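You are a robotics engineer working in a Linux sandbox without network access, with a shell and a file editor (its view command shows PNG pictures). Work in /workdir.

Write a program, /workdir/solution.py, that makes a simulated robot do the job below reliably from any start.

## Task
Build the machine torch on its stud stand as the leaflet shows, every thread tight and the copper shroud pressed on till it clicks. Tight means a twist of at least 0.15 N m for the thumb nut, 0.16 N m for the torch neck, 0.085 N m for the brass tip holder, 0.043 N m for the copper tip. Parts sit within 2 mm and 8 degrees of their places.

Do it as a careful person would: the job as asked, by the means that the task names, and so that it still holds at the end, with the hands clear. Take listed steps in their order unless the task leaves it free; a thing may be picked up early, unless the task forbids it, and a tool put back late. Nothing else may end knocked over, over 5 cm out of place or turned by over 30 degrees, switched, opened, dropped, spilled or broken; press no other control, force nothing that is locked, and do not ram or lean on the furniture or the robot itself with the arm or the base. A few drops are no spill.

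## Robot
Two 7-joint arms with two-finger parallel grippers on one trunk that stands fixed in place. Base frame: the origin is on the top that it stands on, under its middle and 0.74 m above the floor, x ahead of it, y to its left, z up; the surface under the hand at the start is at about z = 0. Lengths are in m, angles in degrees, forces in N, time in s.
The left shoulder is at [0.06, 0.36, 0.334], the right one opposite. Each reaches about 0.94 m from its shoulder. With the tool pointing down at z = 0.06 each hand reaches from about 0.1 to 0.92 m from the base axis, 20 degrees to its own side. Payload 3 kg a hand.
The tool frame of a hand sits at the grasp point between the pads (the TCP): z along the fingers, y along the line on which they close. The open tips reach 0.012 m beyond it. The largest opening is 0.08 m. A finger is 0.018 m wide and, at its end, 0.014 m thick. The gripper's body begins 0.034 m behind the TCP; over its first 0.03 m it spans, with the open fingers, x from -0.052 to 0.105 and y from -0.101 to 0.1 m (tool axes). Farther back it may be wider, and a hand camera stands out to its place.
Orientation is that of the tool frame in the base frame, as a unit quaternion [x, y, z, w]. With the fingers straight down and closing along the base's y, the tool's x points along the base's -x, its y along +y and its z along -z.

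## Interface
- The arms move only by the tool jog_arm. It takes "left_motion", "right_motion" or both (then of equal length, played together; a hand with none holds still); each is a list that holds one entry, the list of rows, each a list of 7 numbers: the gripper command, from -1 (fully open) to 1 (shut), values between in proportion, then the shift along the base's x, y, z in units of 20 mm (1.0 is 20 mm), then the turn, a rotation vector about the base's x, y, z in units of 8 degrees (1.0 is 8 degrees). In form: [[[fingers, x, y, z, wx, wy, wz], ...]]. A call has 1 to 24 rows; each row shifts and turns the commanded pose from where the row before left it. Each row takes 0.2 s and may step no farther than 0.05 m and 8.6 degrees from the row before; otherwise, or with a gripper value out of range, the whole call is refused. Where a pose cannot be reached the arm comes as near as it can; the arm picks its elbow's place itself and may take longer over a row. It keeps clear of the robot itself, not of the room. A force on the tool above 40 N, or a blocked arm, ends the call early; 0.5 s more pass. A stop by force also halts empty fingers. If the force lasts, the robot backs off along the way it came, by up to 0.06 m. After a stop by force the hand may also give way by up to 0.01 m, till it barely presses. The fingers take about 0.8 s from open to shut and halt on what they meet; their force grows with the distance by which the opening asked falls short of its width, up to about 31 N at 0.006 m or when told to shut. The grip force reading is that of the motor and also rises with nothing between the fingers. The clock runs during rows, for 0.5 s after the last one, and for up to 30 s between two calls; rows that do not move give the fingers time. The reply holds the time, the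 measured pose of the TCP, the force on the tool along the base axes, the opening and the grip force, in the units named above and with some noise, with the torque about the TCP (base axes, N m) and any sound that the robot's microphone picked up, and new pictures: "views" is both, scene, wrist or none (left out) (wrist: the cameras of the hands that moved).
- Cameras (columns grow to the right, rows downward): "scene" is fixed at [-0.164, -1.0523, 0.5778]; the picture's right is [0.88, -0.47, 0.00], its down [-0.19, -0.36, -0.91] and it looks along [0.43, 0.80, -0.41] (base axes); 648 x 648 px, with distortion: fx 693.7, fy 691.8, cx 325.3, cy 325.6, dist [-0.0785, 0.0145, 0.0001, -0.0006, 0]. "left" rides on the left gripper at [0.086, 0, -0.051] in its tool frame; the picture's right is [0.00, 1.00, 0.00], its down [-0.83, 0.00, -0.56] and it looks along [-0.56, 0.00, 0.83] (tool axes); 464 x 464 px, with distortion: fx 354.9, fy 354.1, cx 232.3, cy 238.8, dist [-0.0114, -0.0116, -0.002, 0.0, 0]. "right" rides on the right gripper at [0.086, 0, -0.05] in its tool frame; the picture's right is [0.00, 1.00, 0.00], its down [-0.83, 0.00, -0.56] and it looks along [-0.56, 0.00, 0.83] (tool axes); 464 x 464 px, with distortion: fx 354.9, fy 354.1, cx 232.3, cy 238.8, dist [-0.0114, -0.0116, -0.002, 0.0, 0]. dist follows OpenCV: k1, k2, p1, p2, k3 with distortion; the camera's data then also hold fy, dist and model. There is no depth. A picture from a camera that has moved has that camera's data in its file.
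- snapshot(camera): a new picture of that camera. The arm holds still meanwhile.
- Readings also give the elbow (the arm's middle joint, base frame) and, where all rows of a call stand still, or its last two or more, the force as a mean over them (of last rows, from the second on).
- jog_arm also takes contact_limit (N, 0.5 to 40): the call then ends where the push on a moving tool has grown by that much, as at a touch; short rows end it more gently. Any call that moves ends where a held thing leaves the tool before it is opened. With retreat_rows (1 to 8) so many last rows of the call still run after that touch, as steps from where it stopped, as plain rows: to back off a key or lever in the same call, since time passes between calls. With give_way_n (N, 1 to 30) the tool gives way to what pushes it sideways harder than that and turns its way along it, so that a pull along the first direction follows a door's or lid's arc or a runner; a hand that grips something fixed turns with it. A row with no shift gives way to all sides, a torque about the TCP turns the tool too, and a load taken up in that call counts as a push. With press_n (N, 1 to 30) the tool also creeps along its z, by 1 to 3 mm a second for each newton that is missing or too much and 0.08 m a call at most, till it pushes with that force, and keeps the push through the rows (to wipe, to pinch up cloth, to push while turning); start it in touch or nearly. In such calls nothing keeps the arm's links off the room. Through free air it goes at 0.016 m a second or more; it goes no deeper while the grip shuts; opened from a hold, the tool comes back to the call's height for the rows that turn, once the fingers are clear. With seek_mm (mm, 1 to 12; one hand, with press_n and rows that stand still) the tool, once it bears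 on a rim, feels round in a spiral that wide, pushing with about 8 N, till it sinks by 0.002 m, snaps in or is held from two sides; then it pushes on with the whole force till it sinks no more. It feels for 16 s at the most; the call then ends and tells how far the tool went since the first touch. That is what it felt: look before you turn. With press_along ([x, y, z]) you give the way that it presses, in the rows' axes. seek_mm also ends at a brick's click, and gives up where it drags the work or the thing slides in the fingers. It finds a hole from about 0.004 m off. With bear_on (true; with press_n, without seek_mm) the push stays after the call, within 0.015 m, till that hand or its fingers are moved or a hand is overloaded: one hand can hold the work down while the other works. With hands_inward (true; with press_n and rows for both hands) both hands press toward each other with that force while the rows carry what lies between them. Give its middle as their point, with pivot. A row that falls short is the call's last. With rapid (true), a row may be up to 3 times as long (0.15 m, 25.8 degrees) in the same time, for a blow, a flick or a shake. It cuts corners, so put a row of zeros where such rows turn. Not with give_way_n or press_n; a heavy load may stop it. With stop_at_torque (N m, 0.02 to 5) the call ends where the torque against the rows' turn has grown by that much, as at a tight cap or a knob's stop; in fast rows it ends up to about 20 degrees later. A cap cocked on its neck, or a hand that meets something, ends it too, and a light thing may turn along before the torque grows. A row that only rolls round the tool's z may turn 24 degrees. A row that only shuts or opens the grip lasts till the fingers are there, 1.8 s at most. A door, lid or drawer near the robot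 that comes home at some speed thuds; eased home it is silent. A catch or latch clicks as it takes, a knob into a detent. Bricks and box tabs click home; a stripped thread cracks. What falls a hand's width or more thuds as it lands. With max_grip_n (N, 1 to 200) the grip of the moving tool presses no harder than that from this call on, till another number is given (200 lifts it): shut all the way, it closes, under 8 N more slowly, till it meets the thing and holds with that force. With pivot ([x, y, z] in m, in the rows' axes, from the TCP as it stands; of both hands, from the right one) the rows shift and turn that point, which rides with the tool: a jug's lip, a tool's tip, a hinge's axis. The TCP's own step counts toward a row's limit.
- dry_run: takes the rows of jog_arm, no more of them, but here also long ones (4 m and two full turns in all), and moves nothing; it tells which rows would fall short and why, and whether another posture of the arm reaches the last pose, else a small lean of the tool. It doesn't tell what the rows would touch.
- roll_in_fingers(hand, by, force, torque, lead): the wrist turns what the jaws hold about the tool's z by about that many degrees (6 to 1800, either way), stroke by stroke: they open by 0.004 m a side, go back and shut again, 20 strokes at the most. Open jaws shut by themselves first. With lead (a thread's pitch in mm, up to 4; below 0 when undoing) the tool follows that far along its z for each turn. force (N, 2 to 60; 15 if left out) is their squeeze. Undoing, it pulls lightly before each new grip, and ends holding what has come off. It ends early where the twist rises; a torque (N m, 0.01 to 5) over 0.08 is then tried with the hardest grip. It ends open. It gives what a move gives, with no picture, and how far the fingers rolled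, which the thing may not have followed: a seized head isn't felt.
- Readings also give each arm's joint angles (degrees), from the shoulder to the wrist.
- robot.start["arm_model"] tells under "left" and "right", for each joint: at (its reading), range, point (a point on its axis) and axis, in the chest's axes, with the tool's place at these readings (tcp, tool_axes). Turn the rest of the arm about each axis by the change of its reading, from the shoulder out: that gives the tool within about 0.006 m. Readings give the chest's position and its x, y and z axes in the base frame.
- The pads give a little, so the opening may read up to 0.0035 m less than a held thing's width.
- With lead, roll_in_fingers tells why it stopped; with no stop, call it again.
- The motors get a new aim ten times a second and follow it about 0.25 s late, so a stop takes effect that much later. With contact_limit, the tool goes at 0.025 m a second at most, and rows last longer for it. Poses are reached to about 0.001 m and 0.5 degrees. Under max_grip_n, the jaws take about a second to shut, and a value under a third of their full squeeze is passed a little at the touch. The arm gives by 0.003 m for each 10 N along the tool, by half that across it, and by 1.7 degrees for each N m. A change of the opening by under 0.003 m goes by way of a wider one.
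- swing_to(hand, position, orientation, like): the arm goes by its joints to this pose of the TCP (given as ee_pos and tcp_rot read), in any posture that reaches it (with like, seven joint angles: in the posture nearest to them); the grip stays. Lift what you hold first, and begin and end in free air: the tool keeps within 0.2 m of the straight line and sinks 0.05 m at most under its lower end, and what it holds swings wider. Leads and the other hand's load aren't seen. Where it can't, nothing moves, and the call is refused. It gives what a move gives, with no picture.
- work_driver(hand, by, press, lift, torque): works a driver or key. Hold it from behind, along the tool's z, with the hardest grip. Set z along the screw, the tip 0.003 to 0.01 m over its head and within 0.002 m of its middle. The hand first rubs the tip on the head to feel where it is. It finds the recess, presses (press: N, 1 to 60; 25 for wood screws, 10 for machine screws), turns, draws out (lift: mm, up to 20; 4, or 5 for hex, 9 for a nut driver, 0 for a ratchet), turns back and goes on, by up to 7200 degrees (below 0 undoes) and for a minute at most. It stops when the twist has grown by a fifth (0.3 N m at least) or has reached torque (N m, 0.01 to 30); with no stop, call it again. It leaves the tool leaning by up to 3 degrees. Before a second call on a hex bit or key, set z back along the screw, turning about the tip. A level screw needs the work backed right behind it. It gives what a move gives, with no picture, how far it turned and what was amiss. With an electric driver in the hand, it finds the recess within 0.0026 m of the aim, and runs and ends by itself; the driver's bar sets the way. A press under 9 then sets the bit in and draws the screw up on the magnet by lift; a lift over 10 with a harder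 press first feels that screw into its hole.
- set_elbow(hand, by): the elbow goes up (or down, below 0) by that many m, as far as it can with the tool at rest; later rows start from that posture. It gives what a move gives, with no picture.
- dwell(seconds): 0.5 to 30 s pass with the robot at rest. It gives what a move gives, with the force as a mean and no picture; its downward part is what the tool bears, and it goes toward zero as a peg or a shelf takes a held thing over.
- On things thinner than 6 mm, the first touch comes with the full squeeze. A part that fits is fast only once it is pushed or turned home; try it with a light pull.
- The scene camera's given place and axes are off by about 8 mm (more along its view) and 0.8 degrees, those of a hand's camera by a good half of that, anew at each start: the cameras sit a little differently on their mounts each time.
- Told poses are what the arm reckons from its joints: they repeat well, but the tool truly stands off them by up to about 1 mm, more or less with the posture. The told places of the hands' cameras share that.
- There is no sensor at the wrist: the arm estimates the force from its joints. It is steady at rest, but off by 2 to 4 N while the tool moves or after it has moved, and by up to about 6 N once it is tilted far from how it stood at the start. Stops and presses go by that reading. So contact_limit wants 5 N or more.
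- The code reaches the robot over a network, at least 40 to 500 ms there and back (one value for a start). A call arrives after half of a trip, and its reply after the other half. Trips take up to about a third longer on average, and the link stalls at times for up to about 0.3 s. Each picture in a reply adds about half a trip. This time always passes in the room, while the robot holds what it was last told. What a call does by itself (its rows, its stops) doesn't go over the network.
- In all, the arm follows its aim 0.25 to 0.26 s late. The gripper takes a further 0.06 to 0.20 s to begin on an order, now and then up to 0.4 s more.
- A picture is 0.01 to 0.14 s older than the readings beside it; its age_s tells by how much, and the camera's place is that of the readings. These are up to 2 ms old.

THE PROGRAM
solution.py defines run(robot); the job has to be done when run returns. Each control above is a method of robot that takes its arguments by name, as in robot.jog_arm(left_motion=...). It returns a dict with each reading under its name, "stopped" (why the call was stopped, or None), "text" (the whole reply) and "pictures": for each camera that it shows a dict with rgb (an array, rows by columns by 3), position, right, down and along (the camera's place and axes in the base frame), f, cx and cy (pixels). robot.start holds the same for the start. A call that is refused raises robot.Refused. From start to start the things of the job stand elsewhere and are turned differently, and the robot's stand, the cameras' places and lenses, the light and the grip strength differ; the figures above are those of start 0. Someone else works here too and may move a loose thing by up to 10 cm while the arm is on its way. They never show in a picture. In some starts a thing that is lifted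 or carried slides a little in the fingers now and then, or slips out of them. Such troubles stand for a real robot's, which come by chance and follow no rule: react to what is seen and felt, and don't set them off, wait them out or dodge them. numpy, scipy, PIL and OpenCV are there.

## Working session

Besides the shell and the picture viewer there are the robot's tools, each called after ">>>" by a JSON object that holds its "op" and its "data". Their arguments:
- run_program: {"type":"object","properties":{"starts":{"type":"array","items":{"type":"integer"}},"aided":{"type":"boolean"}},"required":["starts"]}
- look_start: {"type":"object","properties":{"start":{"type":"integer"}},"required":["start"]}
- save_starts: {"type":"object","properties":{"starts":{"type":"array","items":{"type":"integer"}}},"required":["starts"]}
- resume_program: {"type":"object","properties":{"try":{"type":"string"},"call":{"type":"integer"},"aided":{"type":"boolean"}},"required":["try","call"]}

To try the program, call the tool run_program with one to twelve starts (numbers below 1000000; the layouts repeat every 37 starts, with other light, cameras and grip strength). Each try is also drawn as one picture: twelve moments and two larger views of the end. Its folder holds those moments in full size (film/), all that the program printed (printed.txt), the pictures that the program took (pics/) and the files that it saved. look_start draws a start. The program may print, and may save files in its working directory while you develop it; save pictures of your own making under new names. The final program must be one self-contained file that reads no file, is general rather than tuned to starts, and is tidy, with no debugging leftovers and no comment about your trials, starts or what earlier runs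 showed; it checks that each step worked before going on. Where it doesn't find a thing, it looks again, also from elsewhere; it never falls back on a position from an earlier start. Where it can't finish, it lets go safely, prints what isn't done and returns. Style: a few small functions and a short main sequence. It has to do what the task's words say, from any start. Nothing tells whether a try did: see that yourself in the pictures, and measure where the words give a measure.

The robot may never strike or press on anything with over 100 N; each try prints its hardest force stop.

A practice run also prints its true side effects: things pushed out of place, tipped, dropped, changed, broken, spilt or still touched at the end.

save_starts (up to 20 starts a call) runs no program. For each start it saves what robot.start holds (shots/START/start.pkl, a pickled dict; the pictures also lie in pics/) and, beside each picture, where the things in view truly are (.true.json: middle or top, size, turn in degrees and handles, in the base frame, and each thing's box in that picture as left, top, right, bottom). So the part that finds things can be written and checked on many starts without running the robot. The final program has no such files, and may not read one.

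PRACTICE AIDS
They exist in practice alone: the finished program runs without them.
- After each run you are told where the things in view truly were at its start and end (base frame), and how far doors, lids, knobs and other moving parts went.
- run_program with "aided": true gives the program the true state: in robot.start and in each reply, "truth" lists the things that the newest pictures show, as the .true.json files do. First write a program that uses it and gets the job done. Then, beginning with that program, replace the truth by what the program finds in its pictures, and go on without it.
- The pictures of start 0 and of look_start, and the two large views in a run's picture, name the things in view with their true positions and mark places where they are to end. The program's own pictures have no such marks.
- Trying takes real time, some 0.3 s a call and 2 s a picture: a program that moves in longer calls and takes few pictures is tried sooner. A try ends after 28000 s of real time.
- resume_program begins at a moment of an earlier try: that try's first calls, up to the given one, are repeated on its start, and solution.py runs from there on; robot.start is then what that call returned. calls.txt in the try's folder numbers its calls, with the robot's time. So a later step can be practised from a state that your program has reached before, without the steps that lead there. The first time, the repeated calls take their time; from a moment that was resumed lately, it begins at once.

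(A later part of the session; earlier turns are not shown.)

```bash
cd /workdir; cat src/e_eyes.py
```

```text
# ------------------------------------------------------------------ looking

CAMERA = frame([0.0861, 0, -0.0501], [-0.5626, 0, 0.8267], [0, 1, 0])   # in the tool frame
PAD_CORNERS = np.array([[11.3, -47.6, 8], [11.3, 47.6, 8]]) * MM       # the outer ones, with the fingers wide open
PAD_WEIGHT = 200                                                       # for how many marks of print each of them counts


def sight(bearing, dip):
    return heading(bearing) * math.cos(math.radians(dip)) - UP * math.sin(math.radians(dip))


def viewpoint(target, bearing, dip, distance, roll=0):
    """The tool pose whose camera looks at the target along that bearing and dip."""
    along = sight(bearing, dip)
    return frame(target - distance * along, along, turn(along, roll) @ heading(bearing + 90)) @ inv(CAMERA)


def look(arm):
    """A picture of the arm's camera, with the robot's own parts masked."""
    view = View(arm.cell.call("snapshot", camera=arm.side)["pictures"][arm.side], arm)
    bodies = [each.body(each.q, each.gap, each.T) for each in arm.cell.arms]
    P = np.vstack([middles[0] for middles, _ in bodies] + [POST_BALLS[:, :3]])
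    radii = np.concatenate([radii for _, radii in bodies] + [POST_BALLS[:, 3]])
    local = apply(inv(view.T), P)
    for i in np.argsort(-local[:, 2]):
        (x, y, depth), radius = local[i], radii[i]
        if depth > 1.3 * radius and max(abs(x), abs(y)) < 0.7 * depth + radius:
            centre = view.project(P[i]).round().astype(int).tolist()
            cv2.circle(view.robot, centre, round((radius + MM) * view.focal[0] / depth), round(depth / MM), -1)
    return view


def marks(view):
    """Rays (camera frame) and descriptors of the marks of print in the view."""
    green = cv2.GaussianBlur(view.rgb[..., 1].astype(np.float32), (0, 0), 0.7)
    grey = np.clip(green * 150 / np.percentile(green, 90), 0, 255).astype(np.uint8)
    points, descriptors = cv2.SIFT_create(contrastThreshold=0.02, enable_precise_upscale=True).detectAndCompute(
        grey, (view.robot == 9999).astype(np.uint8))
    if len(points) < 2:
        return np.zeros((0, 3)), np.zeros((0, 128), np.float32)
    return view.rays([p.pt for p in points]), descriptors


def shared_marks(a, b):
    """Rays of the marks on one plane that both views show."""
    pairs = [(m[0].queryIdx, m[0].trainIdx) for m in cv2.BFMatcher().knnMatch(a[1], b[1], k=2)
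             if len(m) == 2 and m[0].distance < 0.75 * m[1].distance]
    if len(pairs) < 20:
        return np.zeros((2, 0, 3))
    rays = np.array([a[0][[i for i, _ in pairs]], b[0][[j for _, j in pairs]]])
    good = cv2.findHomography(rays[0, :, :2].copy(), rays[1, :, :2].copy(), cv2.RANSAC, 1 / 355)[1][:, 0] > 0
    return rays[:, good & (good.sum() >= 18)]


def pad_marks(views):
    """The corners of the dark pads that these views of one camera show, with the fingers wide open: (view, corner, ray)."""
    view, shifts = views[0], grid(*[np.arange(-11, 11, 0.25)] * 2)
    shade = cv2.GaussianBlur(np.log(np.sort([each.rgb[..., 1] for each in views], axis=0)[-2] + np.float32(10)), (0, 0), 0.7)
    for corner, side in zip(PAD_CORNERS, (-Y, Y)):
        contrast = 1
        for along, outward in ((side, UP), (2.5 * UP, side)):
            P = corner - np.outer(range(1, 7), along) * MM
            light, dark = (view.project(apply(view.tool, P + k * MM * outward)) + shifts[:, None] for k in (0.3, -0.3))
            contrast *= (sample(shade, light) - sample(shade, dark)).mean(1).clip(0)
        xy = view.project(apply(view.tool, corner)) + shifts[contrast.argmax()]
        note('   pad', view.arm.side, xy.round(), shifts[contrast.argmax()], round(float(contrast.max()), 3))
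        if contrast.max() > 0.05 and 2 < xy[0] < view.size - 3:
            yield view, corner, view.rays(xy)


def solve_print(views, matches, arms, pads=()):
    """Corrects the cameras' mounts so that the print lies on one plane and the pads where they are. Gives its points and normal."""
    def misses(P, camera, rays):
        seen = apply(inv(camera), P)
        return 355 * (seen[:, :2] / seen[:, 2:] - rays[:, :2]).ravel()

    def on_plane(x):
        mounts = {arm: nudged(np.eye(4), x[6 * k:6 * k + 6]) for k, arm in enumerate(arms)}
        cameras = [view.told @ mounts[view.arm] for view in views]
        points, errors = [], [x[:12] / np.tile(np.repeat([0.01, 0.02], 3), 2)]
        for i, j, (a, b) in matches:
            rays, eye = a @ cameras[i][:3, :3].T, cameras[i][:3, 3]
            points.append(eye + rays * ((1 - eye @ x[12:]) / (rays @ x[12:]))[:, None])
            errors.append(misses(points[-1], cameras[j], b) * min(1, 6 / math.sqrt(len(a))))
        for view, corner, ray in pads:
            errors += [misses(apply(view.tool, [corner]), view.told @ mounts[view.arm], ray)] * PAD_WEIGHT
        return np.concatenate(errors), np.vstack(points), mounts

    x = least_squares(lambda x: on_plane(x)[0], np.r_[np.zeros(12), 1.9, 0, -1], loss="soft_l1", x_scale="jac").x
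    _, points, mounts = on_plane(x)
    for arm in arms:
        arm.mount = mounts[arm]
    for view in views:
        view.T = view.told @ view.arm.mount
    return points, unit(x[12:])


def centred(leaflet, views):
    """The leaflet moved along its width till its sides lie where the views pass from the light sheet to darker ground."""
    shifts = np.arange(-30, 70) * MM
    steps = grid(np.linspace(0, 0.13, 14), shifts, [0]).reshape(14, -1, 3)
    contrast = 0
    for view in views:
        shade = np.log(view.rgb[..., 1] + np.float32(10))
        for side in (-Y, Y):
            light, dark = (apply(leaflet.T, steps + (0.21 + k * MM) * side) for k in (-1.5, 1.5))
            contrast += (view.shows(dark) * (sample(shade, view.project(light)) - sample(shade, view.project(dark)))).sum(0)
    note('   centred', shifts[contrast.argmax()], np.sort(contrast)[[-1, -8]].round())
    return Thing("leaflet", leaflet.T @ pose(shifts[contrast.argmax()] * Y))


def read_leaflet(cell):
    """Both cameras look at the leaflet from all round: that tells how they sit on the hands, and where it stands."""
    views, found, matches = [], [], []
    target = np.array([0.58, 0.0, 0.12])
    for arm in cell.arms:
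        arm.other.make_room(target)
        outward = np.sign(arm.foot[1])
        for bearing, dip, distance, roll, aside in ((0, 40, 0.42, 0, 0), (-25, 40, 0.40, 70, 0), (10, 45, 0.27, 0, 0.08),
                                                    (-35, 45, 0.30, -70, -0.08), (0, 50, 0.26, 90, -0.08),
                                                    (20, 40, 0.38, -90, 0.05), (-10, 62, 0.3, 180, 0)):
            goals = [viewpoint(target + [0, aside * outward, 0], bearing * outward, dip + more, distance + back, roll * outward)
                     for more in (0, 10, 20) for back in (0, 0.05, 0.1)]
            if arm.go_to_any(goals, np.arange(9) / 2) is None:
                continue
            views.append(look(arm))
            found.append(marks(views[-1]))
            matches += [(len(found) - 1, j, shared_marks(found[-1], found[j])) for j in range(len(found) - 1)]
            matches = [match for match in matches if match[2].size]
            if len(views) <= 3 and matches:
                rays = matches[-1][2][0] @ views[matches[-1][0]].T[:3, :3].T
                eye = views[matches[-1][0]].eye
                target[1] = np.median(eye[1] + rays[:, 1] * (target[0] - eye[0]) / rays[:, 0])
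    if any(sum(views[i].arm is arm for i, _, _ in matches) < 4 for arm in cell.arms):
        raise Failed("the leaflet is not in sight")
    solve_print(views, matches, cell.arms)
    pads = [pad for arm in cell.arms for pad in pad_marks([view for view in views if view.arm is arm])]
    points, normal = solve_print(views, matches, cell.arms, pads)
    across = unit(np.cross(UP, normal))
    middle = np.median(points, axis=0)
    middle += across * (np.percentile(points @ across, [0.5, 99.5]).mean() - middle @ across)
    slope = np.cross(normal, across)
    return centred(Thing("leaflet", frame(middle + slope * (0.13 - middle[2]) / slope[2], normal, slope)), views)


def table_colour(views):
    """The commonest colour in the views."""
    rgb = np.concatenate([view.rgb[:340:4, ::4].reshape(-1, 3) for view in views]) + 1.0
    colour = np.median(rgb, axis=0)
    for tolerance in (0.3, 0.15, 0.1, 0.07):
        off = np.log(rgb / colour)
        colour = np.median(rgb[(np.ptp(off, axis=1) < tolerance) & (np.abs(off[:, 1]) < 0.4)], axis=0)
    return colour


def look_at(arm, target, bearing, dip, distance):
    """A view of the target from about that side, as a list; empty if the arm finds no place for it."""
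    options = grid(np.array([0, -25, 25]), np.array([0, -12, 12]), np.array([0, 0.04]), np.arange(0, 360, 45))
    goals = [viewpoint(target, bearing + b, dip + d, distance + back, roll) for b, d, back, roll in options]
    return [] if arm.go_to_any(goals, np.abs(options) @ [0.04, 0.08, 20, 0]) is None else [look(arm)]


def survey(cell, offset=0.0):
    """Pictures of the whole table top, in two rows."""
    stops = [(0.39, y, 0) for y in (0.08, 0.24, 0.4, 0.56)] + [(0.22, y, 180) for y in (0.64, 0.48, 0.32, 0.16, 0)]
    views = []
    for arm in sorted(cell.arms, key=lambda arm: -arm.q[0]):
        arm.other.make_room(arm.foot * 0.2 + 0.3 * X)
        own = [view for x, y, bearing in stops
               for view in look_at(arm, np.array([x, y * np.sign(arm.foot[1]) + offset, 0.01]), bearing, 66, 0.29)]
        arm.white = table_colour(own) if arm.white is None else arm.white
        views += own
    return views


def look_across(arm):
    """A view with the hand rolled to one side, as a list; empty if there is no room for that."""
    q, aim = arm.q, arm.aim
    for degrees in (80, -80, 45, -45):
        aside = q + degrees * np.eye(7)[6]
        if arm.chain.slack(aside) > 4 and arm.margin(aside)[0] > -0.014 and arm.leg_is_clear(q, aside) and arm.travel(aside):
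            view = look(arm)
            arm.travel(q)
            arm.slide(aim)
            return [view]
    return []


def views_round(cell, point, distance, count=2, others=()):
    """Pictures of the point from different sides, taken by the arm that is best placed for it."""
    options = grid(np.arange(0, 360, 30), np.array([54, 66, 78]), np.array([0, 0.04, 0.12]), np.array([0, 180]))
    goals = np.array([viewpoint(point, bearing, dip, distance + back, roll) for bearing, dip, back, roll in options])
    probes = point + 0.01 * np.vstack([np.eye(3), -np.eye(3)[:2]])
    costs = options @ [0, 0.04, 25, 0.005] + [6 * hidden(probes, (goal @ CAMERA)[:3, 3], others).mean() for goal in goals]
    views, free = [], np.ones(len(options), bool)
    for arm in sorted(cell.arms, key=lambda arm: arm.unease(point)):
        arm.other.make_room(point)
        while len(views) < count and (k := arm.go_to_any(goals[free], costs[free])) is not None:
            views.append(look(arm))
            free &= np.abs((options[:, 0] - options[free][k, 0] + 180) % 360 - 180) > 75
        if len(views) == count:
            break
    return views


def refresh(cell, views, target=None):
    """Brings what is known of the loose parts up to date with the views."""
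    for thing in sorted(cell.loose, key=lambda thing: thing is not target):
        others = cell.around(thing)
        middles = [thing.T @ pose(thing.shape.middle)]
        if thing is target:
            middles += list(climb(thing.kind, thing.middle, [(view, view.unexplained(others)) for view in views], others))
        elif sum(view.outline(thing, others)[-1] > 0.6 for view in views) < 2:
            continue
        seen = settle_on(thing.kind, middles, views, others)
        if thing is target and seen.score < 0.45:
            rivals = candidates(thing.kind, views, [other for other in cell.things if other is not thing], 3)
            rivals = [rival for rival in rivals if np.linalg.norm(rival.middle - thing.middle) < 0.04 + thing.shape.size]
            seen = max([seen] + rivals, key=lambda option: option.score)
        if thing is target:
            seen = right_way_round(seen, views, others)
        note('   refresh', thing.kind, thing is target, round(seen.score, 2), (seen.middle * 1000).round(1), ((seen.middle - thing.middle) * 1000).round(1), round(angle(seen.axis, UP)), off_truth(cell, seen))
        if seen.score > (LIKELY if thing is target else FAINT):
            thing.T, thing.score = grounded(seen), seen.score
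        else:
            cell.things.remove(thing)
            cell.mistaken.append(thing)
            cell.last_seen = thing.middle * [1, 1, 0]
    take_stock(views, cell.things, cell.mistaken)


def inspect(cell, thing):
    """Measures a loose part from close by."""
    views = views_round(cell, thing.middle, 0.145 + thing.shape.size, 2, cell.around(thing))
    if len(views) < 2:
        raise Mishap(f"no hand gets a view of the {thing.kind}")
    refresh(cell, views, thing)
    if thing not in cell.things:
        raise Mishap(f"the {thing.kind} is not where it was")
```

```bash
cd /workdir; cat src/f_plan.py
```

```text
# ------------------------------------------------------------------ planning

DOWN = np.diag([-1.0, 1, -1])   # the axes of a tool that points down
STANDOFF = 0.075                # from here a hand goes straight to a part
RAKE, RAKE_GAP = "torch neck", 0.005   # the part that draws others out of corners, and how far behind them it begins
HOLD = np.dtype([("T", float, (4, 4)), ("width", float), ("pitch", float), ("cost", float)])   # T: the tool in the part's frame


def opening_for(kind):
    return SHAPES[kind].width + 9 * MM


def backed(tools, by):
    return tools @ pose([0, 0, -by])


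def tilt_of(tools):
    return np.degrees(np.arccos(np.clip(-tools[..., 2, 2], -1, 1)))


def band_holds(shape, band, yaw, scant):
    """The ways to hold a part by one of its solids, that far round from a flat; if scant, also by the very fingertips."""
    step = MM * (1 if scant else max(1, round((band.z1 - band.z0) / MM / 8)))
    asides = [0, -14, 14, -30, 30] if band.a else range(-8, 9, 2) if scant else [0, -5, 5] if band.r0 < 6 * MM else [0, -4, 4]
    heights = np.arange(band.z0 - (3 + 4 * scant) * MM, band.z1 + (4 + 4 * scant) * MM, step)
    pitch, x, z = grid(np.arange(-170, 181, 10), np.array(asides) * MM, heights).T
    T = backed(pose(np.column_stack([x, 0 * x, z]), turn(Y, pitch) @ DOWN), 4 * MM)
    line = np.arange(band.z0 + 0.25 * MM, band.z1, 0.5 * MM)
    on_pad = (line[:, None] * UP + (np.clip(x, -band.a, band.a)[:, None] * X - T[:, :3, 3])[:, None]) @ T[:, :3, :3]
    inside = np.minimum(9 * MM - np.abs(on_pad[..., 0]), 10 * MM - np.abs(on_pad[..., 2] - 2 * MM))
    touch = np.clip(inside / (3 * MM), 0, 1)
    length = touch.sum(1) / 2   # mm of the band that lie well on the pads
    lever = np.hypot(touch @ line / np.maximum(touch.sum(1), 1) - shape.height / 2, x * (band.a > 0))
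    width = 2 * (band.b + band.r0) / math.cos(math.radians(yaw))
    cost = np.maximum(0, 12 - length) / 6 + lever / 0.04 + 2 * (1 - width / shape.width) + np.abs(x) * 100 * (band.a == 0)
    hand = gripper_balls(width)
    T = pose(R=turn(UP, yaw + 90 * (band.a < shape.solids[0].a))) @ T   # a spigot on a plate is taken lengthwise
    P = apply(T, hand[:, :3])
    margins = np.where(hand[:, 3] > 0.01, 4 * MM, -0.5 * MM)
    clear = (shape.distance(P) - hand[:, 3] > margins).all(1) & (length > (1 if scant else 3.5))
    for wider in (solid for solid in shape.solids if solid.b + solid.r0 > band.b + band.r0 + MM):
        clear &= (wider.distance(P) - hand[:, 3]).min(1) > 1.5 * MM
    return np.array(list(zip(T, [width] * len(T), pitch, cost + yaw / 12)), HOLD)[clear]


@lru_cache(maxsize=None)
def holds(kind, scant=False):
    shape = SHAPES[kind]
    bands = [s for s in shape.solids if s.r0 == s.r1 > 4 * MM and s.x == 0 and (scant or s.a == shape.solids[0].a)]
    options = [band_holds(shape, band, yaw, scant) for band in bands for yaw in (0, 30)[:1 + band.hexagon]]
    return np.sort(np.concatenate(options), order="cost")


def symmetries(kind):
    """The turns about its middle that leave a part as it is."""
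    shape = SHAPES[kind]
    yaws = turn(UP, np.arange(0, 360, 180 if kind in PLATES else 15 if shape.round else 60))
    R = np.concatenate([yaws, yaws @ turn(X, 180)]) if kind in TWO_ENDED else yaws
    return pose(shape.middle, R) @ pose(-shape.middle)


def hand_room(cell, tools, opening, skip):
    """What speaks against the open hand going to each of the tool poses; infinite where it has no room."""
    cost = np.zeros(len(tools))
    for back, least, weight in ((0, 0.4, 0.1), (7, 1, 0.25), (18, 1.5, 0.1), (35, 2, 0.05), (55, 2, 0.05)):
        left = np.flatnonzero(np.isfinite(cost))
        if len(left):
            gap = cell.hand_gap(backed(tools[left], back * MM), opening, skip, 6 * MM) / MM
            cost[left] += np.where(gap < least + (cell.mishaps % 3 == 2), np.inf, weight * (6 - gap))
    return cost


def reachable(cell, arms, tools, starts, costs, opening, skip, most=4000):
    """Those tool poses that have room and are in reach, the best first: (cost, index, arm, posture at its start)."""
    order = np.argsort(costs)[:min(np.isfinite(costs).sum(), most)]
    pool = []
    for some in np.split(order, [n for n in (100, 300, 700, *range(1500, most, 1250)) if n < len(order)]):
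        room = hand_room(cell, tools[some], opening, skip)
        ceiling = costs[some].max(initial=0) + 3
        some, room = some[np.isfinite(room)], room[np.isfinite(room)]
        for arm in arms if len(some) else ():
            index, Q, effort = arm.ways_in(tools[some], starts[some], opening)
            effort = effort + 2 * cell.whim(2)[cell.arms.index(arm)]
            pool += zip(costs[some[index]] + room[index] + effort, some[index], [arm] * len(Q), Q)
        pool.sort(key=lambda way: way[0])
        while pool and pool[0][0] < ceiling:
            yield pool.pop(0)
    yield from pool


def awkwardness(tools):
    """What speaks against setting a part down with the tool at these slants."""
    tilt = tilt_of(tools)
    return np.where(tilt > 100, np.inf, np.minimum(tilt / 12, 2 + tilt / 90))


def placing_holds(cell, kind, options, seats, skip):
    """Those holds by which the part can be set down on one of the seats, with that in their cost."""
    tools = (seats[::1 + len(seats) // 13, None] @ options["T"]).reshape(-1, 4, 4)
    cost = awkwardness(tools)
    cost[cost < np.inf] += hand_room(cell, tools[cost < np.inf], opening_for(kind), skip)
    options = options.copy()
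    options["cost"] += cost.reshape(-1, max(len(options), 1)).min(0, initial=np.inf)
    return np.sort(options[np.isfinite(options["cost"])], order="cost")


def taking_holds(cell, kind, seats, skip=()):
    """The best few holds of each pitch for a hand that takes the part over to set it on one of the seats."""
    options = placing_holds(cell, kind, holds(kind)[tilt_of(seats[0] @ holds(kind)["T"]) < 35], seats, skip)
    rank = np.array([(options["pitch"][:i] == pitch).sum() for i, pitch in enumerate(options["pitch"])])
    return options[np.argsort(rank + 0.1 * options["cost"])[:40]]


def clear_height(cell, seat, kind):
    """How far above the seat a part is clear of the things round it."""
    near = [thing for thing in cell.things if thing.distance(seat[None, :3, 3], 0.2)[0] < SHAPES[kind].radius + 0.05]
    bottom = Thing(kind, seat).box[0][2]
    return max([0] + [thing.box[1][2] - bottom for thing in near if thing.kind in PARTS + FIXTURES]) + 0.022


def lookout(tools, height):
    """Where a tool waits, over its place, so that its camera sees the place."""
    return shifted(tools, height * UP - 0.05 * np.sin(np.radians(tilt_of(tools)))[..., None] ** 2 * tools[..., :3, 2])


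def ways_to_put(arm, load, seats, skip=(), count=5, short=0.0):
    """Ways to bring a part that is held like the load to the seats, or that much short of them: (first posture, seat)."""
    tools = shifted(seats @ inv(load.T), short * UP)
    starts = lookout(tools, clear_height(arm.cell, seats[0], load.kind) - 5 * short)
    ways = reachable(arm.cell, [arm], tools, starts, awkwardness(tools) + arm.cell.whim(len(tools)), opening_for(load.kind), skip)
    return [(posture, seats[k]) for _, k, _, posture in islice(ways, count)]


def hands_gap(giver, giver_opening, takers, taker_opening):
    """The gap between one hand and another, for each pose of the other."""
    a, b = (gripper_balls(opening).astype(np.float32) for opening in (giver_opening, taker_opening))
    return ball_gap(apply((inv(giver) @ takers).astype(np.float32), b[:, :3]), b[:, 3], a[:, :3], a[:, 3])


def partners(kind, giver, options):
    """Those holds (with T in the part's frame) by which one hand can take the part from another, and their turns."""
    opening, S = opening_for(kind), symmetries(kind)
    turns, index = np.repeat(S, len(options), 0), np.tile(np.arange(len(options)), len(S))
    takers = options[index]
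    for giver_back, taker_back in ((0, 0), (0, 10), (10, 0), (0, 25), (25, 0), (0, 50)):
        gap = hands_gap(backed(giver, giver_back * MM), opening, backed(turns @ takers["T"], taker_back * MM), opening)
        takers["cost"] += np.maximum(0, 6 * MM - gap) * 100
        takers, turns = takers[gap > 1.5 * MM], turns[gap > 1.5 * MM]
        if not len(takers):
            break
    order = np.argsort(takers["cost"])
    return takers[order], turns[order]


def plan_pick(cell, thing, seats, skip, scant=False):
    """The best way to take up the part, for the seats if any: (cost, arm, posture, the part's pose turned to suit, hold)."""
    kind, poses = thing.kind, thing.T @ symmetries(thing.kind)
    options, flattest = holds(kind, scant), 82 if scant else 50
    options = options[(tilt_of(poses[:, None] @ options["T"]) < flattest).any(0)]
    direct, takers = options, options[:0]
    if seats is not None:
        direct, takers = placing_holds(cell, kind, options, seats, skip), taking_holds(cell, kind, seats, skip)
        options["cost"] += takers["cost"].min(initial=np.inf) + 6
        options = np.concatenate([direct, options])

    @lru_cache(maxsize=None)
    def sequel(arm, h):
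        """What speaks against the rest of the way, with that arm and hold."""
        if h >= len(direct):
            return 0 if len(partners(kind, options["T"][h], takers)[0]) else np.inf
        if seats is None:
            return 0
        ways = ways_to_put(arm, Thing(kind, inv(options["T"][h])), seats, skip, 1)
        return arm.strain(ways[0][0]) if ways else np.inf

    tools = (poses[:, None] @ options["T"]).reshape(-1, 4, 4)
    costs = np.tile(options["cost"], len(poses)) + (tilt_of(tools) / 30) ** 2 + cell.whim(len(tools))
    costs[(tilt_of(tools) > flattest) | (apply(tools, [[-0.009, 0, 0.012], [0.009, 0, 0.012]])[..., 2].min(1) < 0)] = np.inf
    starts, most, best = backed(tools, STANDOFF), 80000 if scant else 4000, None
    for cost, k, arm, posture in reachable(cell, cell.arms, tools, starts, costs, opening_for(kind), skip, most):
        s, h = divmod(k, len(options))
        if cost + sequel(arm, h) < (best[0] if best else np.inf):
            best = cost + sequel(arm, h), arm, posture, poses[s], options[h]
        if best and best[0] < cost + 0.8 or sequel.cache_info().currsize > (40 if best else 100):
            break
    return best


def meetings(giver, between, count=150):
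    """Poses of the giving tool, all over the space between the arms, with the taking tool at between from it."""
    rng, toward = np.random.default_rng(0), unit(giver.other.foot - giver.foot)
    spread = angle(UP, between[:3, 2])
    points = rng.uniform([0.24, -0.14, 0.16], [0.42, 0.14, 0.34], (count, 3))
    normal = unit(np.cross(UP, between[:3, 2]) + 1e-6 * X)
    own = np.column_stack([np.cross(normal, UP), normal, UP])
    R = (turn(UP, rng.uniform(-50, 50, count)) @ turn(toward, rng.uniform(-25, 25, count))
         @ turn(np.cross(toward, UP), spread * rng.uniform(0.4, 0.9, count)) @ frame(0 * UP, -UP, -toward)[:3, :3] @ own.T)
    return pose(points, R)


def plan_handover(giver, seats):
    """Ways for the other hand to take the load, the best first: (postures of giver and taker, the load turned, hold)."""
    cell, taker, kind = giver.cell, giver.other, giver.load.kind
    options, turns = partners(kind, inv(giver.load.T), taking_holds(cell, kind, seats))
    ways = []
    for hold, load in list(zip(options, giver.load.T @ turns))[:12]:
        between = load @ hold["T"]
        tools = meetings(giver, between, 60)
        index, QA = giver.chain.postures(tools)
        if not len(QA):
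            continue
        (away, keep), resting = giver.follow(QA, backed(tools[index], 0.06), 2), taker.rest(tools[0, :3, 3])
        keep &= (giver.margin(QA, resting) > 0) & (giver.margin(away[:, -1], resting) > -0.005)
        index, QA = index[keep], QA[keep]
        for i, QB, effort in zip(*taker.ways_in(tools @ between, backed(tools @ between, STANDOFF), opening_for(kind))):
            for qa in QA[index == i]:
                cost = hold["cost"] + effort + giver.effort(qa[None])[0] + tools[i, 2, 3] * 6 + tilt_of(tools[i] @ between) / 40
                ways.append((cost, qa, QB, load, hold))
        if len(ways) > 100:
            break
    for _, qa, qb, load, hold in sorted(ways, key=lambda way: way[0])[:60]:
        if taker.margin(qb, qa)[0] > 0:
            yield qa, qb, load, hold


def in_the_way(cell, thing, margin):
    """The loose parts that come nearer than the margin to the thing on its way up."""
    P = apply(thing.T, thing.shape.skin) + np.array([3, 7, 13, 22, 35])[:, None, None] * MM * UP
    return [other for other in cell.loose if other is not thing and other.distance(P).min() < margin]


def plan_rakes(cell, thing):
    """Strokes by which the torch neck draws the part away from the robot, the best first: (the neck's seats, shift)."""
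    spot, corners = thing.middle * [1, 1, 0], apply(thing.T, thing.shape.corners)
    top, others, plans = corners[:, 2].max(), [other for other in cell.things if other is not thing], []
    outward = max(range(0, 360, 5), key=lambda bearing: cell.elbow_room(spot + 0.02 * heading(bearing)))
    for aside, length, lean, toward in grid(np.arange(-75, 76, 15), [0.02, 0.03, 0.045, 0.06, 0.08], [25, 35], [-35, 0, 35]):
        way, R = heading(outward + aside), turn(heading(outward + toward + 90), lean)
        body = np.vstack([SHAPES[RAKE].corners, SHAPES[RAKE].skin[::3]]) @ R.T
        start = spot - 8 * MM * R[:, 2] * [1, 1, 0] + (3 * MM - body[:, 2].min()) * UP
        front = ((start + body)[start[2] + body[:, 2] < top + 2 * MM] @ way).max()
        start, shift = start + ((corners @ way).min() - RAKE_GAP - front) * way, (length + RAKE_GAP) * way
        swept = start + body + np.array([0.03 * UP, 0 * UP, shift / 2, shift])[:, None]
        path = spot + 8 * MM * UP + np.linspace(0, length + max(0, top - thing.shape.width), 5)[:, None] * way   # it may fall over
        room = min(other.distance(path).min() for other in others) - thing.shape.width / 2
        gain = cell.freedom(spot + length * way) - cell.freedom(spot)
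        if gain > 0.7 and room > 0.002 and cell.distance(swept, [thing]).min() > 2.5 * MM:
            cost = length * 25 - gain + max(0, 0.025 - room) * 150 + abs(toward) / 100
            plans.append((cost, pose(start, R) @ symmetries(RAKE), shift))
    return [plans[k][1:] for k in np.argsort([plan[0] for plan in plans] + cell.whim(len(plans)) / 2)[:60]]


def can_stroke(arm, posture, tool, shift):
    """Whether the arm gets from the posture straight to the tool pose and on by the shift."""
    down, reached = arm.follow(posture, tool[None])
    along, drawn = arm.follow(down[:, -1], shifted(tool, shift)[None])
    trail = np.vstack([down[0], along[0]])
    return reached[0] and drawn[0] and arm.robot_gap(trail, 0.03, arm.other.rest(tool[:3, 3])).min() > GUARD + 5 * MM


def way_to_rake(arm, load, rakes):
    """The first of the strokes that the arm can make with such a load: (first posture, seat, shift), or None."""
    return next(((posture, seat, shift) for seats, shift in rakes for posture, seat in ways_to_put(arm, load, seats, count=3)
                 if can_stroke(arm, posture, seat @ inv(load.T), shift)), None)


def room_to_pick(cell, thing, shifts):
    """For each shift of the part, the gap that an open hand from above would have; below 0 where there is no room."""
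    options = holds(thing.kind)
    tools = thing.T @ symmetries(thing.kind)[:, None] @ options["T"]
    costs = options["cost"] + tilt_of(tools) / 6 + 100 * (backed(tools, -0.012)[..., 2, 3] < MM)
    tools = tools.reshape(-1, 4, 4)[np.argsort(costs.ravel(), kind="stable")[:24]]
    return np.array([cell.hand_gap(shifted(tools, shift), opening_for(thing.kind), [thing]).max() for shift in shifts])


def pushes(cell, thing):
    """The shifts that would bring the part to a freer spot, the best first: (cost, bearing, length)."""
    corners, others = apply(thing.T, thing.shape.corners), [other for other in cell.things if other is not thing]
    found = []
    for bearing, length in grid(np.arange(0, 360, 5), [0.03, 0.055, 0.08, 0.12]):
        path = corners + np.linspace(0, length, 13)[:, None, None] * heading(bearing) + 3 * MM * UP
        gaps = np.min([other.distance(path, 0.03).min(1) for other in others], axis=0)
        if gaps.min() > min(gaps[0], 0) - 2 * MM and gaps[-1] > 4 * MM:
            freer = cell.freedom(thing.middle + length * heading(bearing)) - cell.freedom(thing.middle)
            found.append(((gaps[-1] - gaps[0]) * 200 + freer, bearing, length))
    room = room_to_pick(cell, thing, [0 * X] + [length * heading(bearing) for _, bearing, length in found]).clip(-0.03)
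    gains = [gain for gain, _, _ in found] + 200 * (room[1:] - room[0])
    return sorted((length * 25 - gain, bearing, length) for gain, (_, bearing, length) in zip(gains, found) if gain > 1.2)


def push_tools(thing, bearing):
    """Poses of shut fingers, at all slants, that stand behind the part to push it along the bearing; and their costs."""
    way, corners, fingers = heading(bearing), apply(thing.T, thing.shape.corners), gripper_balls(0)[:2 * len(FINGER_BALLS)]
    bottom, top = max(corners[:, 2].min(), 0), corners[:, 2].max()
    rises = [2.5, 14] if top - bottom > 0.018 else [2.5]   # the second clears a board
    yaw, lean, pitch, aside, rise = grid(np.arange(0, 360, 45), [-25, -12, 0, 12, 25], [0, 18, 35], [-4, 0, 4], rises).T
    R = turn(heading(bearing + 90), pitch) @ turn(way, lean) @ turn(UP, bearing + yaw) @ DOWN
    P = fingers[:, :3] @ np.swapaxes(R, 1, 2)
    z = bottom + rise * MM - (P[..., 2] - fingers[:, 3]).min(1)
    front = np.where(z[:, None] + P[..., 2] - fingers[:, 3] < top, P @ way + fingers[:, 3], -1).max(1)
    behind = ((thing.middle - corners) @ way).max() + front + RAKE_GAP
    spots = thing.middle * [1, 1, 0] + np.outer(aside * MM, heading(bearing + 90)) - np.outer(behind, way) + np.outer(z, UP)
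    return pose(spots, R), front * 100 + np.abs(lean) / 25 + pitch / 25 + np.abs(aside) / 5 + rise / 14 + (yaw % 90 > 0)


def plan_shove(cell, thing):
    """A stroke by which shut fingers push the part out of a nook: (arm, first posture, tool pose, shift), or None."""
    candidates = pushes(cell, thing)
    for first in range(0, min(len(candidates), 60), 12):
        strokes = []
        for cost, bearing, length in candidates[first:first + 12]:
            tools, costs = push_tools(thing, bearing)
            shift = (length + RAKE_GAP) * heading(bearing)
            for share in (0, 0.5, 1, 0.25, 0.75):
                clear = cell.hand_gap(shifted(tools, share * shift), 0, [thing], 2 * MM) > MM if len(tools) else []
                tools, costs = tools[clear], costs[clear]
            strokes += zip(cost + costs, tools, [shift] * len(tools))
        if strokes:
            costs, tools, shifts = map(np.array, zip(*strokes))
            ways = reachable(cell, cell.arms, tools, backed(tools, STANDOFF), costs + cell.whim(len(costs)), 0, ())
            for _, k, arm, posture in islice(ways, 100):
                if can_stroke(arm, posture, tools[k], shifts[k]):
                    return arm, posture, tools[k], shifts[k]
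    return None


def free_seats(cell, thing, bottom):
    """For a few spots on the table or a board, well clear of everything, the poses of the part with its bottom there."""
    radius = np.linalg.norm((apply(thing.T, thing.shape.corners) - thing.middle)[:, :2], axis=1).max()
    ys = [other.T[1, 3] for other in cell.things]
    xs, ys = np.arange(0.08, 0.58, 0.004), np.arange(min(ys + [-0.44]), max(ys + [0.44]), 0.004)
    points = grid(xs, ys, np.array([6, 16, 24, 36, 50]) * MM).reshape(len(xs), len(ys), 5, 3)
    filled = cell.distance(points, [thing], 0.004) < 0.002
    on_board = filled[..., 0] & (cell.distance(points[..., 0, :], [t for t in cell.things if "board" not in t.kind]) < -0.002)
    room = np.array([cv2.distanceTransform(np.pad(mask & ~filled[..., 1:].any(-1), 1).astype(np.uint8), cv2.DIST_L2, 5)[1:-1, 1:-1]
                     for mask in (~filled[..., 0], on_board)]) * 0.004 - radius
    level = points[..., 0, :] * [1, 1, 0]
    cost = np.linalg.norm(level - thing.middle, axis=-1) * 3 + np.maximum(0, 0.035 - room) * 150
    for point, reach, weight in [(cell.built[0].T[:3, 3], 0.14 + radius, 100)] + [(arm.foot, 0.3, 30) for arm in cell.arms]:
        cost += np.maximum(0, reach - np.linalg.norm(level - point, axis=-1)) * weight
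    cost += np.maximum(0, level[..., 0] - 0.44) * 50 + np.maximum(0, 0.25 - level[..., 0]) * 15
    cost += np.where(room < 4 * MM, np.inf, 0) + cell.whim(cost.size).reshape(cost.shape)
    for _ in range(6):
        floor, i, j = np.unravel_index(cost.argmin(), cost.shape)
        if np.isfinite(cost[floor, i, j]):
            spot = level[i, j] + (floor * 12 * MM - bottom) * UP
            yield pose(spot, turn(UP, np.arange(0, 360, 30))) @ shifted(thing.T, -thing.middle * [1, 1, 0])
        cost[:, np.linalg.norm(level - level[i, j], axis=-1) < 0.06] = np.inf
```

```bash
cd /workdir; cat src/g_work.py
```

```text
# ------------------------------------------------------------------ handling

STILL = [[1, 0, 0, 0, 0, 0, 0]] * 2   # rows in which a hand that holds something stands still
FIRM = 31                             # N


@dataclass
class Place:
    """Where a part is to go: its seats, how far above them it begins to go on and ends, and the thing under them."""
    seats: np.ndarray
    entry: float
    base: Thing


def squeeze(kind):
    return FIRM if kind in PLATES + LONG_PARTS else 16 if kind == "insulator ring" else 25


def close_in(arm, tool):
    """Takes the open fingers the last bit of their way, and eases off if their tips touch down a little early."""
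    arm.reach(backed(tool, 0.012), contact_limit=10)
    arm.slide(tool, contact_limit=8)
    short = (tool - arm.T)[:3, 3] @ tool[:3, 2]
    if apart(arm.T, tool)[0] > 3.5 * MM:
        raise Mishap(f"the {arm.side} hand is held up")
    if short > 1.5 * MM:
        arm.slide(backed(tool, short + 0.3 * MM))


def home_in(arm, thing, hold, others):
    """From the standoff, measures the part on the way in. Gives the tool pose for the hold."""
    level = angle(thing.axis, UP) % 90 < 0.1 or angle(thing.axis, UP) % 90 > 89.9
    spread = (1.5, 1.5, 1) + (0.001 if level else 1.5,) * 2 + (3,)
    known = replace(thing)
    arm.reach(backed(thing.T @ hold, STANDOFF))
    views = look_across(arm)
    for back in (STANDOFF, 0.03):
        if back < STANDOFF:
            arm.reach(backed(thing.T @ hold, back))
        views.append(look(arm))
        seen = track(known, views, spread, others)
        note('   home_in', round(seen.score, 2), round(rate(seen, views[-1:], others, TRUST), 2), ((seen.middle - known.middle) * 1000).round(1), turn_of(seen.T[:3, :3] @ known.T[:3, :3].T).round(1), off_truth(arm.cell, seen))
        if not in_sight(seen, views[-1], others):
            raise Mishap(f"the {thing.kind} is not where it was")
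        thing.T = grounded(seen)
    return thing.T @ hold


def grip(arm, thing, width):
    """Shuts the fingers on the part, which is the arm's load from then on."""
    arm.set_fingers(0, max_grip_n=squeeze(thing.kind))
    if not width - 3.5 * MM < arm.gap < width + 2.5 * MM:
        arm.set_fingers(opening_for(thing.kind))
        raise Mishap(f"the fingers did not shut on the {thing.kind}")
    arm.load, arm.held, arm.up = Thing(thing.kind, inv(arm.T) @ thing.T), arm.gap, arm.T[2, :3]
    arm.load.T[1, 3] -= arm.load.middle[1]


def check_grip(arm, view, pushed=False):
    """Measures how the load sits in the fingers. It slides up or down; that it has turned needs a push or clear signs."""
    known, pads = arm.carried[0], arm.T @ pose([0, 0, 6 * MM])
    ups = [arm.T[2, :3]] + [arm.up] * (angle(arm.up, arm.T[2, :3]) > 20)
    slides = [(0.05 + 3 * abs(x), 0.5, 0.05 + 3 * abs(z)) for x, _, z in ups]
    slides += [tuple(np.max(slides, 0))] * (len(ups) > 1)
    yaw, others = 0.001 if known.shape.round else 0.5, arm.cell.around(known)
    slid = max((track(known, [view], (*slide, 0.05, 0.1, yaw), others, pads) for slide in slides), key=lambda seen: seen.score)
    turned = track(known, [view], (*np.add(slides[-1], [0.5, 0, 0.5]), 0.5, 8, yaw), others, pads)
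    seen = turned if turned.score > slid.score * (1.15 if pushed else 1.4) else slid
    note('   check_grip', round(slid.score, 2), round(turned.score, 2), ((slid.middle - known.middle) @ pads[:3, :3] * 1000).round(1), ((turned.middle - known.middle) @ pads[:3, :3] * 1000).round(1), (turn_of(turned.T[:3, :3] @ known.T[:3, :3].T) @ pads[:3, :3]).round(1)[1], 'TURNED' * (seen is turned), off_truth(arm.cell, seen))
    if not in_sight(seen, view, others):
        raise Mishap(f"the {known.kind} has shifted in the fingers")
    if seen is slid and np.abs((seen.middle - known.middle) @ pads[:3, [0, 2]]).max() < 1.5 * MM:
        seen = fit(known, [view], (0.03, 0.4, 0.03, 0.05, 0.1, yaw), others, pads)
    arm.load.T, arm.up = inv(arm.T) @ seen.T, ups[0]


def lift(arm):
    """Raises the load till it is clear of what it stood on or between."""
    cell, held = arm.cell, arm.carried[0]
    rises = np.arange(0.015, 0.13, 0.005)
    gaps = cell.distance(apply(held.T, held.shape.skin) + rises[:, None, None] * UP).min(1)
    arm.slide(shifted(arm.T, rises[np.argmax(gaps > 0.012)] * UP), speed=0.4)
    arm.back_off(0.03)
    view = look(arm)
    check_grip(arm, view)
    arm.load.T = inv(arm.T) @ right_way_round(arm.carried[0], [view], cell.around(arm.carried[0]), doubt=1.3).T


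def let_go(arm):
    """Opens the fingers and draws the hand back. Gives the part that it held."""
    thing, arm.load = arm.carried[0], None
    arm.set_fingers(opening_for(thing.kind))
    arm.back_off(0.015, speed=0.3)
    arm.back_off(0.045)
    return thing


def pick(cell, thing, plan):
    _, arm, posture, thing.T, hold = plan
    note('PICK', thing.kind, arm.side, round(plan[0], 1), hold["pitch"], (hold["T"][:3, 3] * 1000).round(1), round(float(tilt_of(thing.T @ hold["T"]))))
    arm.other.make_room(thing.middle)
    arm.set_fingers(opening_for(thing.kind))
    if not arm.travel(posture):
        raise Mishap(f"the hand finds no way to the {thing.kind}")
    tools = home_in(arm, thing, hold["T"], cell.around(thing)) @ pose(np.outer([0, -1, 1, -2, 2], Y) * MM)
    close_in(arm, tools[cell.hand_gap(tools, arm.gap, [thing], 2.5 * MM).argmax()])   # a little off centre, in a tight spot
    grip(arm, thing, hold["width"])
    cell.things.remove(thing)
    lift(arm)
    return arm


def hand_over(giver, seats):
    """Passes the load to the other hand, which takes it so that it can go on the seats."""
    taker, kind = giver.other, giver.load.kind
    taker.set_fingers(opening_for(kind))
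    for giver_q, taker_q, giver.load.T, hold in islice(plan_handover(giver, seats), 6):
        note('HANDOVER', giver_q.round(), taker_q.round(), hold["pitch"], (hold["T"][:3, 3] * 1000).round(1))
        taker.make_room(giver.chain.forward(giver_q)[0][0, :3, 3])
        if giver.travel(giver_q) and taker.travel(taker_q):
            break
    else:
        raise Mishap(f"the hands find no way to pass the {kind} on")
    check_grip(giver, look(giver))
    thing = giver.carried[0]
    close_in(taker, home_in(taker, thing, hold["T"], []))
    grip(taker, thing, hold["width"])
    let_go(giver)
    taker.back_off(0.03)
    giver.make_room(seats[0, :3, 3])
    check_grip(taker, look(taker))
    return taker


def as_seen(cell, base, views):
    """The small move that takes a thing from where it is known to be to where these views show it."""
    found = track(base, views, (1.2, 1.2, 0.8, 0.001, 0.001, 0.001 if base.shape.round else 0.5), cell.around(base))
    note('   as seen', len(views), round(found.score, 2), ((found.middle - base.middle) * 1000).round(1), turn_of(found.T[:3, :3] @ base.T[:3, :3].T).round(2))
    return found.T @ inv(base.T) if found.score > FAINT / 2 else pose()


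def aim(arm, place, seat):
    """Brings the load over the seat, measuring both by the camera. Gives the seat as this hand sees it."""
    cell, kind = arm.cell, arm.load.kind
    high = clear_height(cell, seat, kind)
    arm.slide(lookout(seat @ inv(arm.load.T), high))
    views = look_across(arm)
    for heights in ([high, place.entry + 0.006], [place.entry + 0.003]):
        views.append(look(arm))
        check_grip(arm, views[-1])
        seen = as_seen(cell, place.base, views) @ seat
        tool = seen @ inv(arm.load.T)
        if cell.hand_gap(np.array([tool, backed(tool, 0.06)]), arm.gap).min() < -5 * MM:
            raise Mishap(f"the hand has no room for the {kind} as it sits in the fingers")
        for height in heights:
            (arm.slide if height == high else arm.reach)(shifted(tool, height * UP))
    return seen


def sink(arm, seat, force):
    """Lowers the load to the seat, slowly at the end, till it meets something."""
    for height, speed in ((5 * MM, 0.08), (-2.5 * MM, 0.035)):
        drop = arm.carried[0].T[2, 3] - seat[2, 3] - height
        if drop > MM and arm.slide(shifted(arm.aim, -drop * UP), speed, contact_limit=force)["stopped"]:
            break


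def lower(arm, seat, entry):
    """Lowers the load into or over what it goes on; if it meets a rim, feels for the hole. Tells whether it is down."""
    def height():
        return 0 if arm.cell.clicked else arm.carried[0].T[2, 3] - seat[2, 3]

    enough, arm.cell.clicked = np.clip(entry / 2, 1.7 * MM, 3.2 * MM), False
    sink(arm, seat, 6)
    note('   lower', round(height() * 1000, 1), 'of', round(entry * 1000, 1), ((arm.carried[0].T[:2, 3] - seat[:2, 3]) * 1000).round(1))
    if height() > enough and "out of reach" in arm.cell.readings["text"]:
        raise Mishap(f"the {arm.side} arm does not reach down to the {arm.load.kind}'s place")
    for _ in range(2):
        if height() > enough:
            arm.jog(STILL, press_n=8, seek_mm=3, press_along=[0, 0, -1])
            check_grip(arm, look(arm), pushed=True)
            note('   sought', round(height() * 1000, 1), ((arm.carried[0].T[:2, 3] - seat[:2, 3]) * 1000).round(1))
            if angle(arm.carried[0].axis, seat[:3, 2]) > 6 and not arm.cell.clicked:
                return False
        if enough < height() < entry - 3 * MM:
            sink(arm, seat, 12)
            note('   lower', round(height() * 1000, 1))
    return height() < enough


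def put(arm, place):
    """Brings the load onto its place, by way of the other hand if need be. Gives the arm that holds it, and the seat."""
    def ways():
        return ways_to_put(arm, arm.load, place.seats) or ways_to_put(arm, arm.load, place.seats, short=2 * MM)

    if not ways():
        arm = hand_over(arm, place.seats)
    arm.other.make_room(place.seats[0, :3, 3])
    seat = next((seat for posture, seat in ways() if arm.travel(posture)), None)
    if seat is None:
        raise Mishap(f"the hand finds no way to set the {arm.load.kind} down")
    note('PUT', arm.load.kind, arm.side, arm.q.round())
    for _ in range(3):
        seen = aim(arm, place, seat)
        if lower(arm, seen, place.entry):
            return arm, seen
        rise = clear_height(arm.cell, seat, arm.load.kind) + seat[2, 3] - arm.carried[0].T[2, 3]
        arm.slide(shifted(arm.T, rise * UP), speed=0.3)
    raise Mishap(f"the {arm.load.kind} does not go on")


def blockers(cell, thing, seats):
    """The loose parts that keep this one from going to the seats, and else a plan to pick it."""
    found = in_the_way(cell, thing, -MM) + ([] if seats is None else in_the_way(cell, Thing(thing.kind, seats[0]), 4 * MM))
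    found = [other for other in found if other is not thing]
    plan = None if found else plan_pick(cell, thing, seats, [thing])
    if found or plan:
        return found, plan
    places = np.array([thing.middle] + ([] if seats is None else [seats[0, :3, 3]]))
    near = sorted((other for other in cell.loose if other is not thing),
                  key=lambda other: other.distance(places, 0.2).min() - other.box[1][2] / 2)
    count = next((n for n in (1, 2, 4) if plan_pick(cell, thing, seats, [thing] + near[:n])), 0)
    return near[:count][::-1], None


def stroke(arm, thing, tool, shift):
    """Comes down behind the part, pushes it along and rises again."""
    arm.reach(shifted(tool, 0.03 * unit(arm.T[:3, 3] - tool[:3, 3])), contact_limit=12)
    arm.reach(tool, speed=0.1, contact_limit=10)
    thing.T = shifted(thing.T, shift - RAKE_GAP * unit(shift))
    arm.slide(shifted(arm.aim, shift), speed=0.1, contact_limit=12)
    arm.slide(shifted(arm.aim, -2 * MM * unit(shift)))
    arm.slide(shifted(arm.aim, 0.05 * UP), speed=0.3)


def shove(cell, thing):
    """Pushes a part out of a nook with shut fingers. Tells whether it could."""
    plan = plan_shove(cell, thing)
    if plan is None:
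        return False
    arm, posture, tool, shift = plan
    note('RAKE', 'shove', thing.kind, arm.side, (shift * 1000).round(), tool[:3, 0].round(2))
    arm.other.make_room(thing.middle)
    arm.set_fingers(0, max_grip_n=10)
    if not arm.travel(posture):
        raise Mishap(f"the hand finds no way behind the {thing.kind}")
    stroke(arm, thing, tool, shift)
    return True


def rake(cell, thing, waiting):
    """Draws a part away from the robot's base, where no hand can go, with the torch neck. Tells whether it could."""
    if any(other.kind == RAKE for other in (*cell.built, *waiting, thing)):
        return False
    neck = find(cell, RAKE)
    rakes, ideal = plan_rakes(cell, thing), Thing(RAKE, inv(pose([0, 0, 0.066], DOWN)))
    seats = next((stroke[0] for stroke in rakes if any(way_to_rake(arm, ideal, [stroke]) for arm in cell.arms)), None)
    if seats is None:
        return False
    arm = fetch(cell, neck, seats, (*waiting, thing))
    way = way_to_rake(arm, arm.load, rakes)
    if way is None:
        arm = hand_over(arm, seats)
        way = way_to_rake(arm, arm.load, rakes)
    arm.other.make_room(thing.middle)
    if way is None or not arm.travel(way[0]):
        raise Mishap(f"the hand finds no way behind the {thing.kind}")
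    _, seat, shift = way
    note('RAKE', thing.kind, arm.side, arm.q.round(), (shift * 1000).round(), round(angle(seat[:3, 2], UP)), round(float(tilt_of(arm.T))))
    check_grip(arm, look(arm))
    stroke(arm, thing, seat @ inv(arm.load.T), shift)
    check_grip(arm, look(arm), pushed=True)
    put_away(arm)
    return True


def dislodge(cell, thing, waiting):
    """Moves a part that cannot be taken up as it should be to a better spot. Gives it as it lies then."""
    plan = plan_pick(cell, thing, None, [thing])
    if not plan and cell.elbow_room(thing.middle) < 0.15 and rake(cell, thing, waiting):
        return thing
    plan = plan or plan_pick(cell, thing, None, [thing], scant=True)
    if plan:
        return put_away(pick(cell, thing, plan))
    if shove(cell, thing) or rake(cell, thing, waiting):
        return thing
    raise Mishap(f"the hands have no room for the {thing.kind}")


def fetch(cell, thing, seats=None, waiting=()):
    """Takes the part up for the seats, after setting aside what is in its way. Gives the arm that holds it."""
    for _ in range(6):
        inspect(cell, thing)
        found, plan = blockers(cell, thing, seats)
        if plan:
            return pick(cell, thing, plan)
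        found = [other for other in found if other not in waiting]
        note('ASIDE', (found + [thing])[0].kind, (found + [thing])[0].middle.round(3))
        if found:
            put_away(fetch(cell, found[0], None, (*waiting, thing)))
        else:
            thing = dislodge(cell, thing, waiting)
    raise Mishap(f"the {thing.kind} is shut in")


def lay_down(arm, seat):
    """Lowers the load till it bears on something. If that is well above the seat, it rises again and tells so."""
    start = arm.T
    arm.slide(shifted(seat, 0.012 * UP) @ inv(arm.load.T), speed=0.5, contact_limit=8)
    if arm.carried[0].T[2, 3] > seat[2, 3] + 0.025:
        arm.slide(start)
        return False
    sink(arm, seat, 6)
    return True


def put_away(arm):
    """Sets the load down on a free spot, level if the hand can do that. Gives it as it lies there."""
    cell, kind = arm.cell, arm.load.kind
    hanging = Thing(kind, pose(arm.T[:3, 3], DOWN) @ arm.load.T)
    for resting in (levelled(hanging), hanging):
        tips = apply(resting.T @ inv(arm.load.T), [[-0.009, 0, 0.012], [0.009, 0, 0.012]])
        for seats in free_seats(cell, resting, min(resting.box[0][2], tips[:, 2].min() - 2 * MM)):
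            arm.other.make_room(seats[0, :3, 3])
            for posture, seat in ways_to_put(arm, arm.load, seats, count=2):
                if arm.travel(posture) and lay_down(arm, seat):
                    cell.things.append(replace(let_go(arm), score=LIKELY))
                    return cell.things[-1]
    raise Mishap(f"the {arm.side} hand finds no place to lay the {kind} down")


def uncover(cell):
    """Sets aside the loose parts that lean, since they may lie on another, and looks where they were."""
    for thing in cell.loose:
        if thing in cell.things and thing.kind in PLATES + LONG_PARTS and angle(thing.axis, levelled(thing).axis) > 5:
            spot = thing.middle * [1, 1, 0]
            put_away(fetch(cell, thing))
            refresh(cell, views_round(cell, spot, 0.22, 3))


def search(cell, missing):
    """Looks for parts as long as some are missing: where one was lost, everywhere, under others."""
    searches = [lambda: refresh(cell, views_round(cell, cell.last_seen, 0.3, 3))] * (cell.last_seen is not None)
    searches += [lambda: refresh(cell, survey(cell, 0.08)), lambda: uncover(cell),
                 lambda: refresh(cell, survey(cell, -0.04)), lambda: refresh(cell, survey(cell))]
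    while searches and missing():
        searches.pop(0)()


def find(cell, kind):
    """The loose part of that kind that was seen best."""
    def found():
        return [thing for thing in cell.loose if thing.kind == kind]

    search(cell, lambda: not found())
    if not found():
        raise Failed(f"no {kind} is in sight")
    return max(found(), key=lambda thing: thing.score)
```

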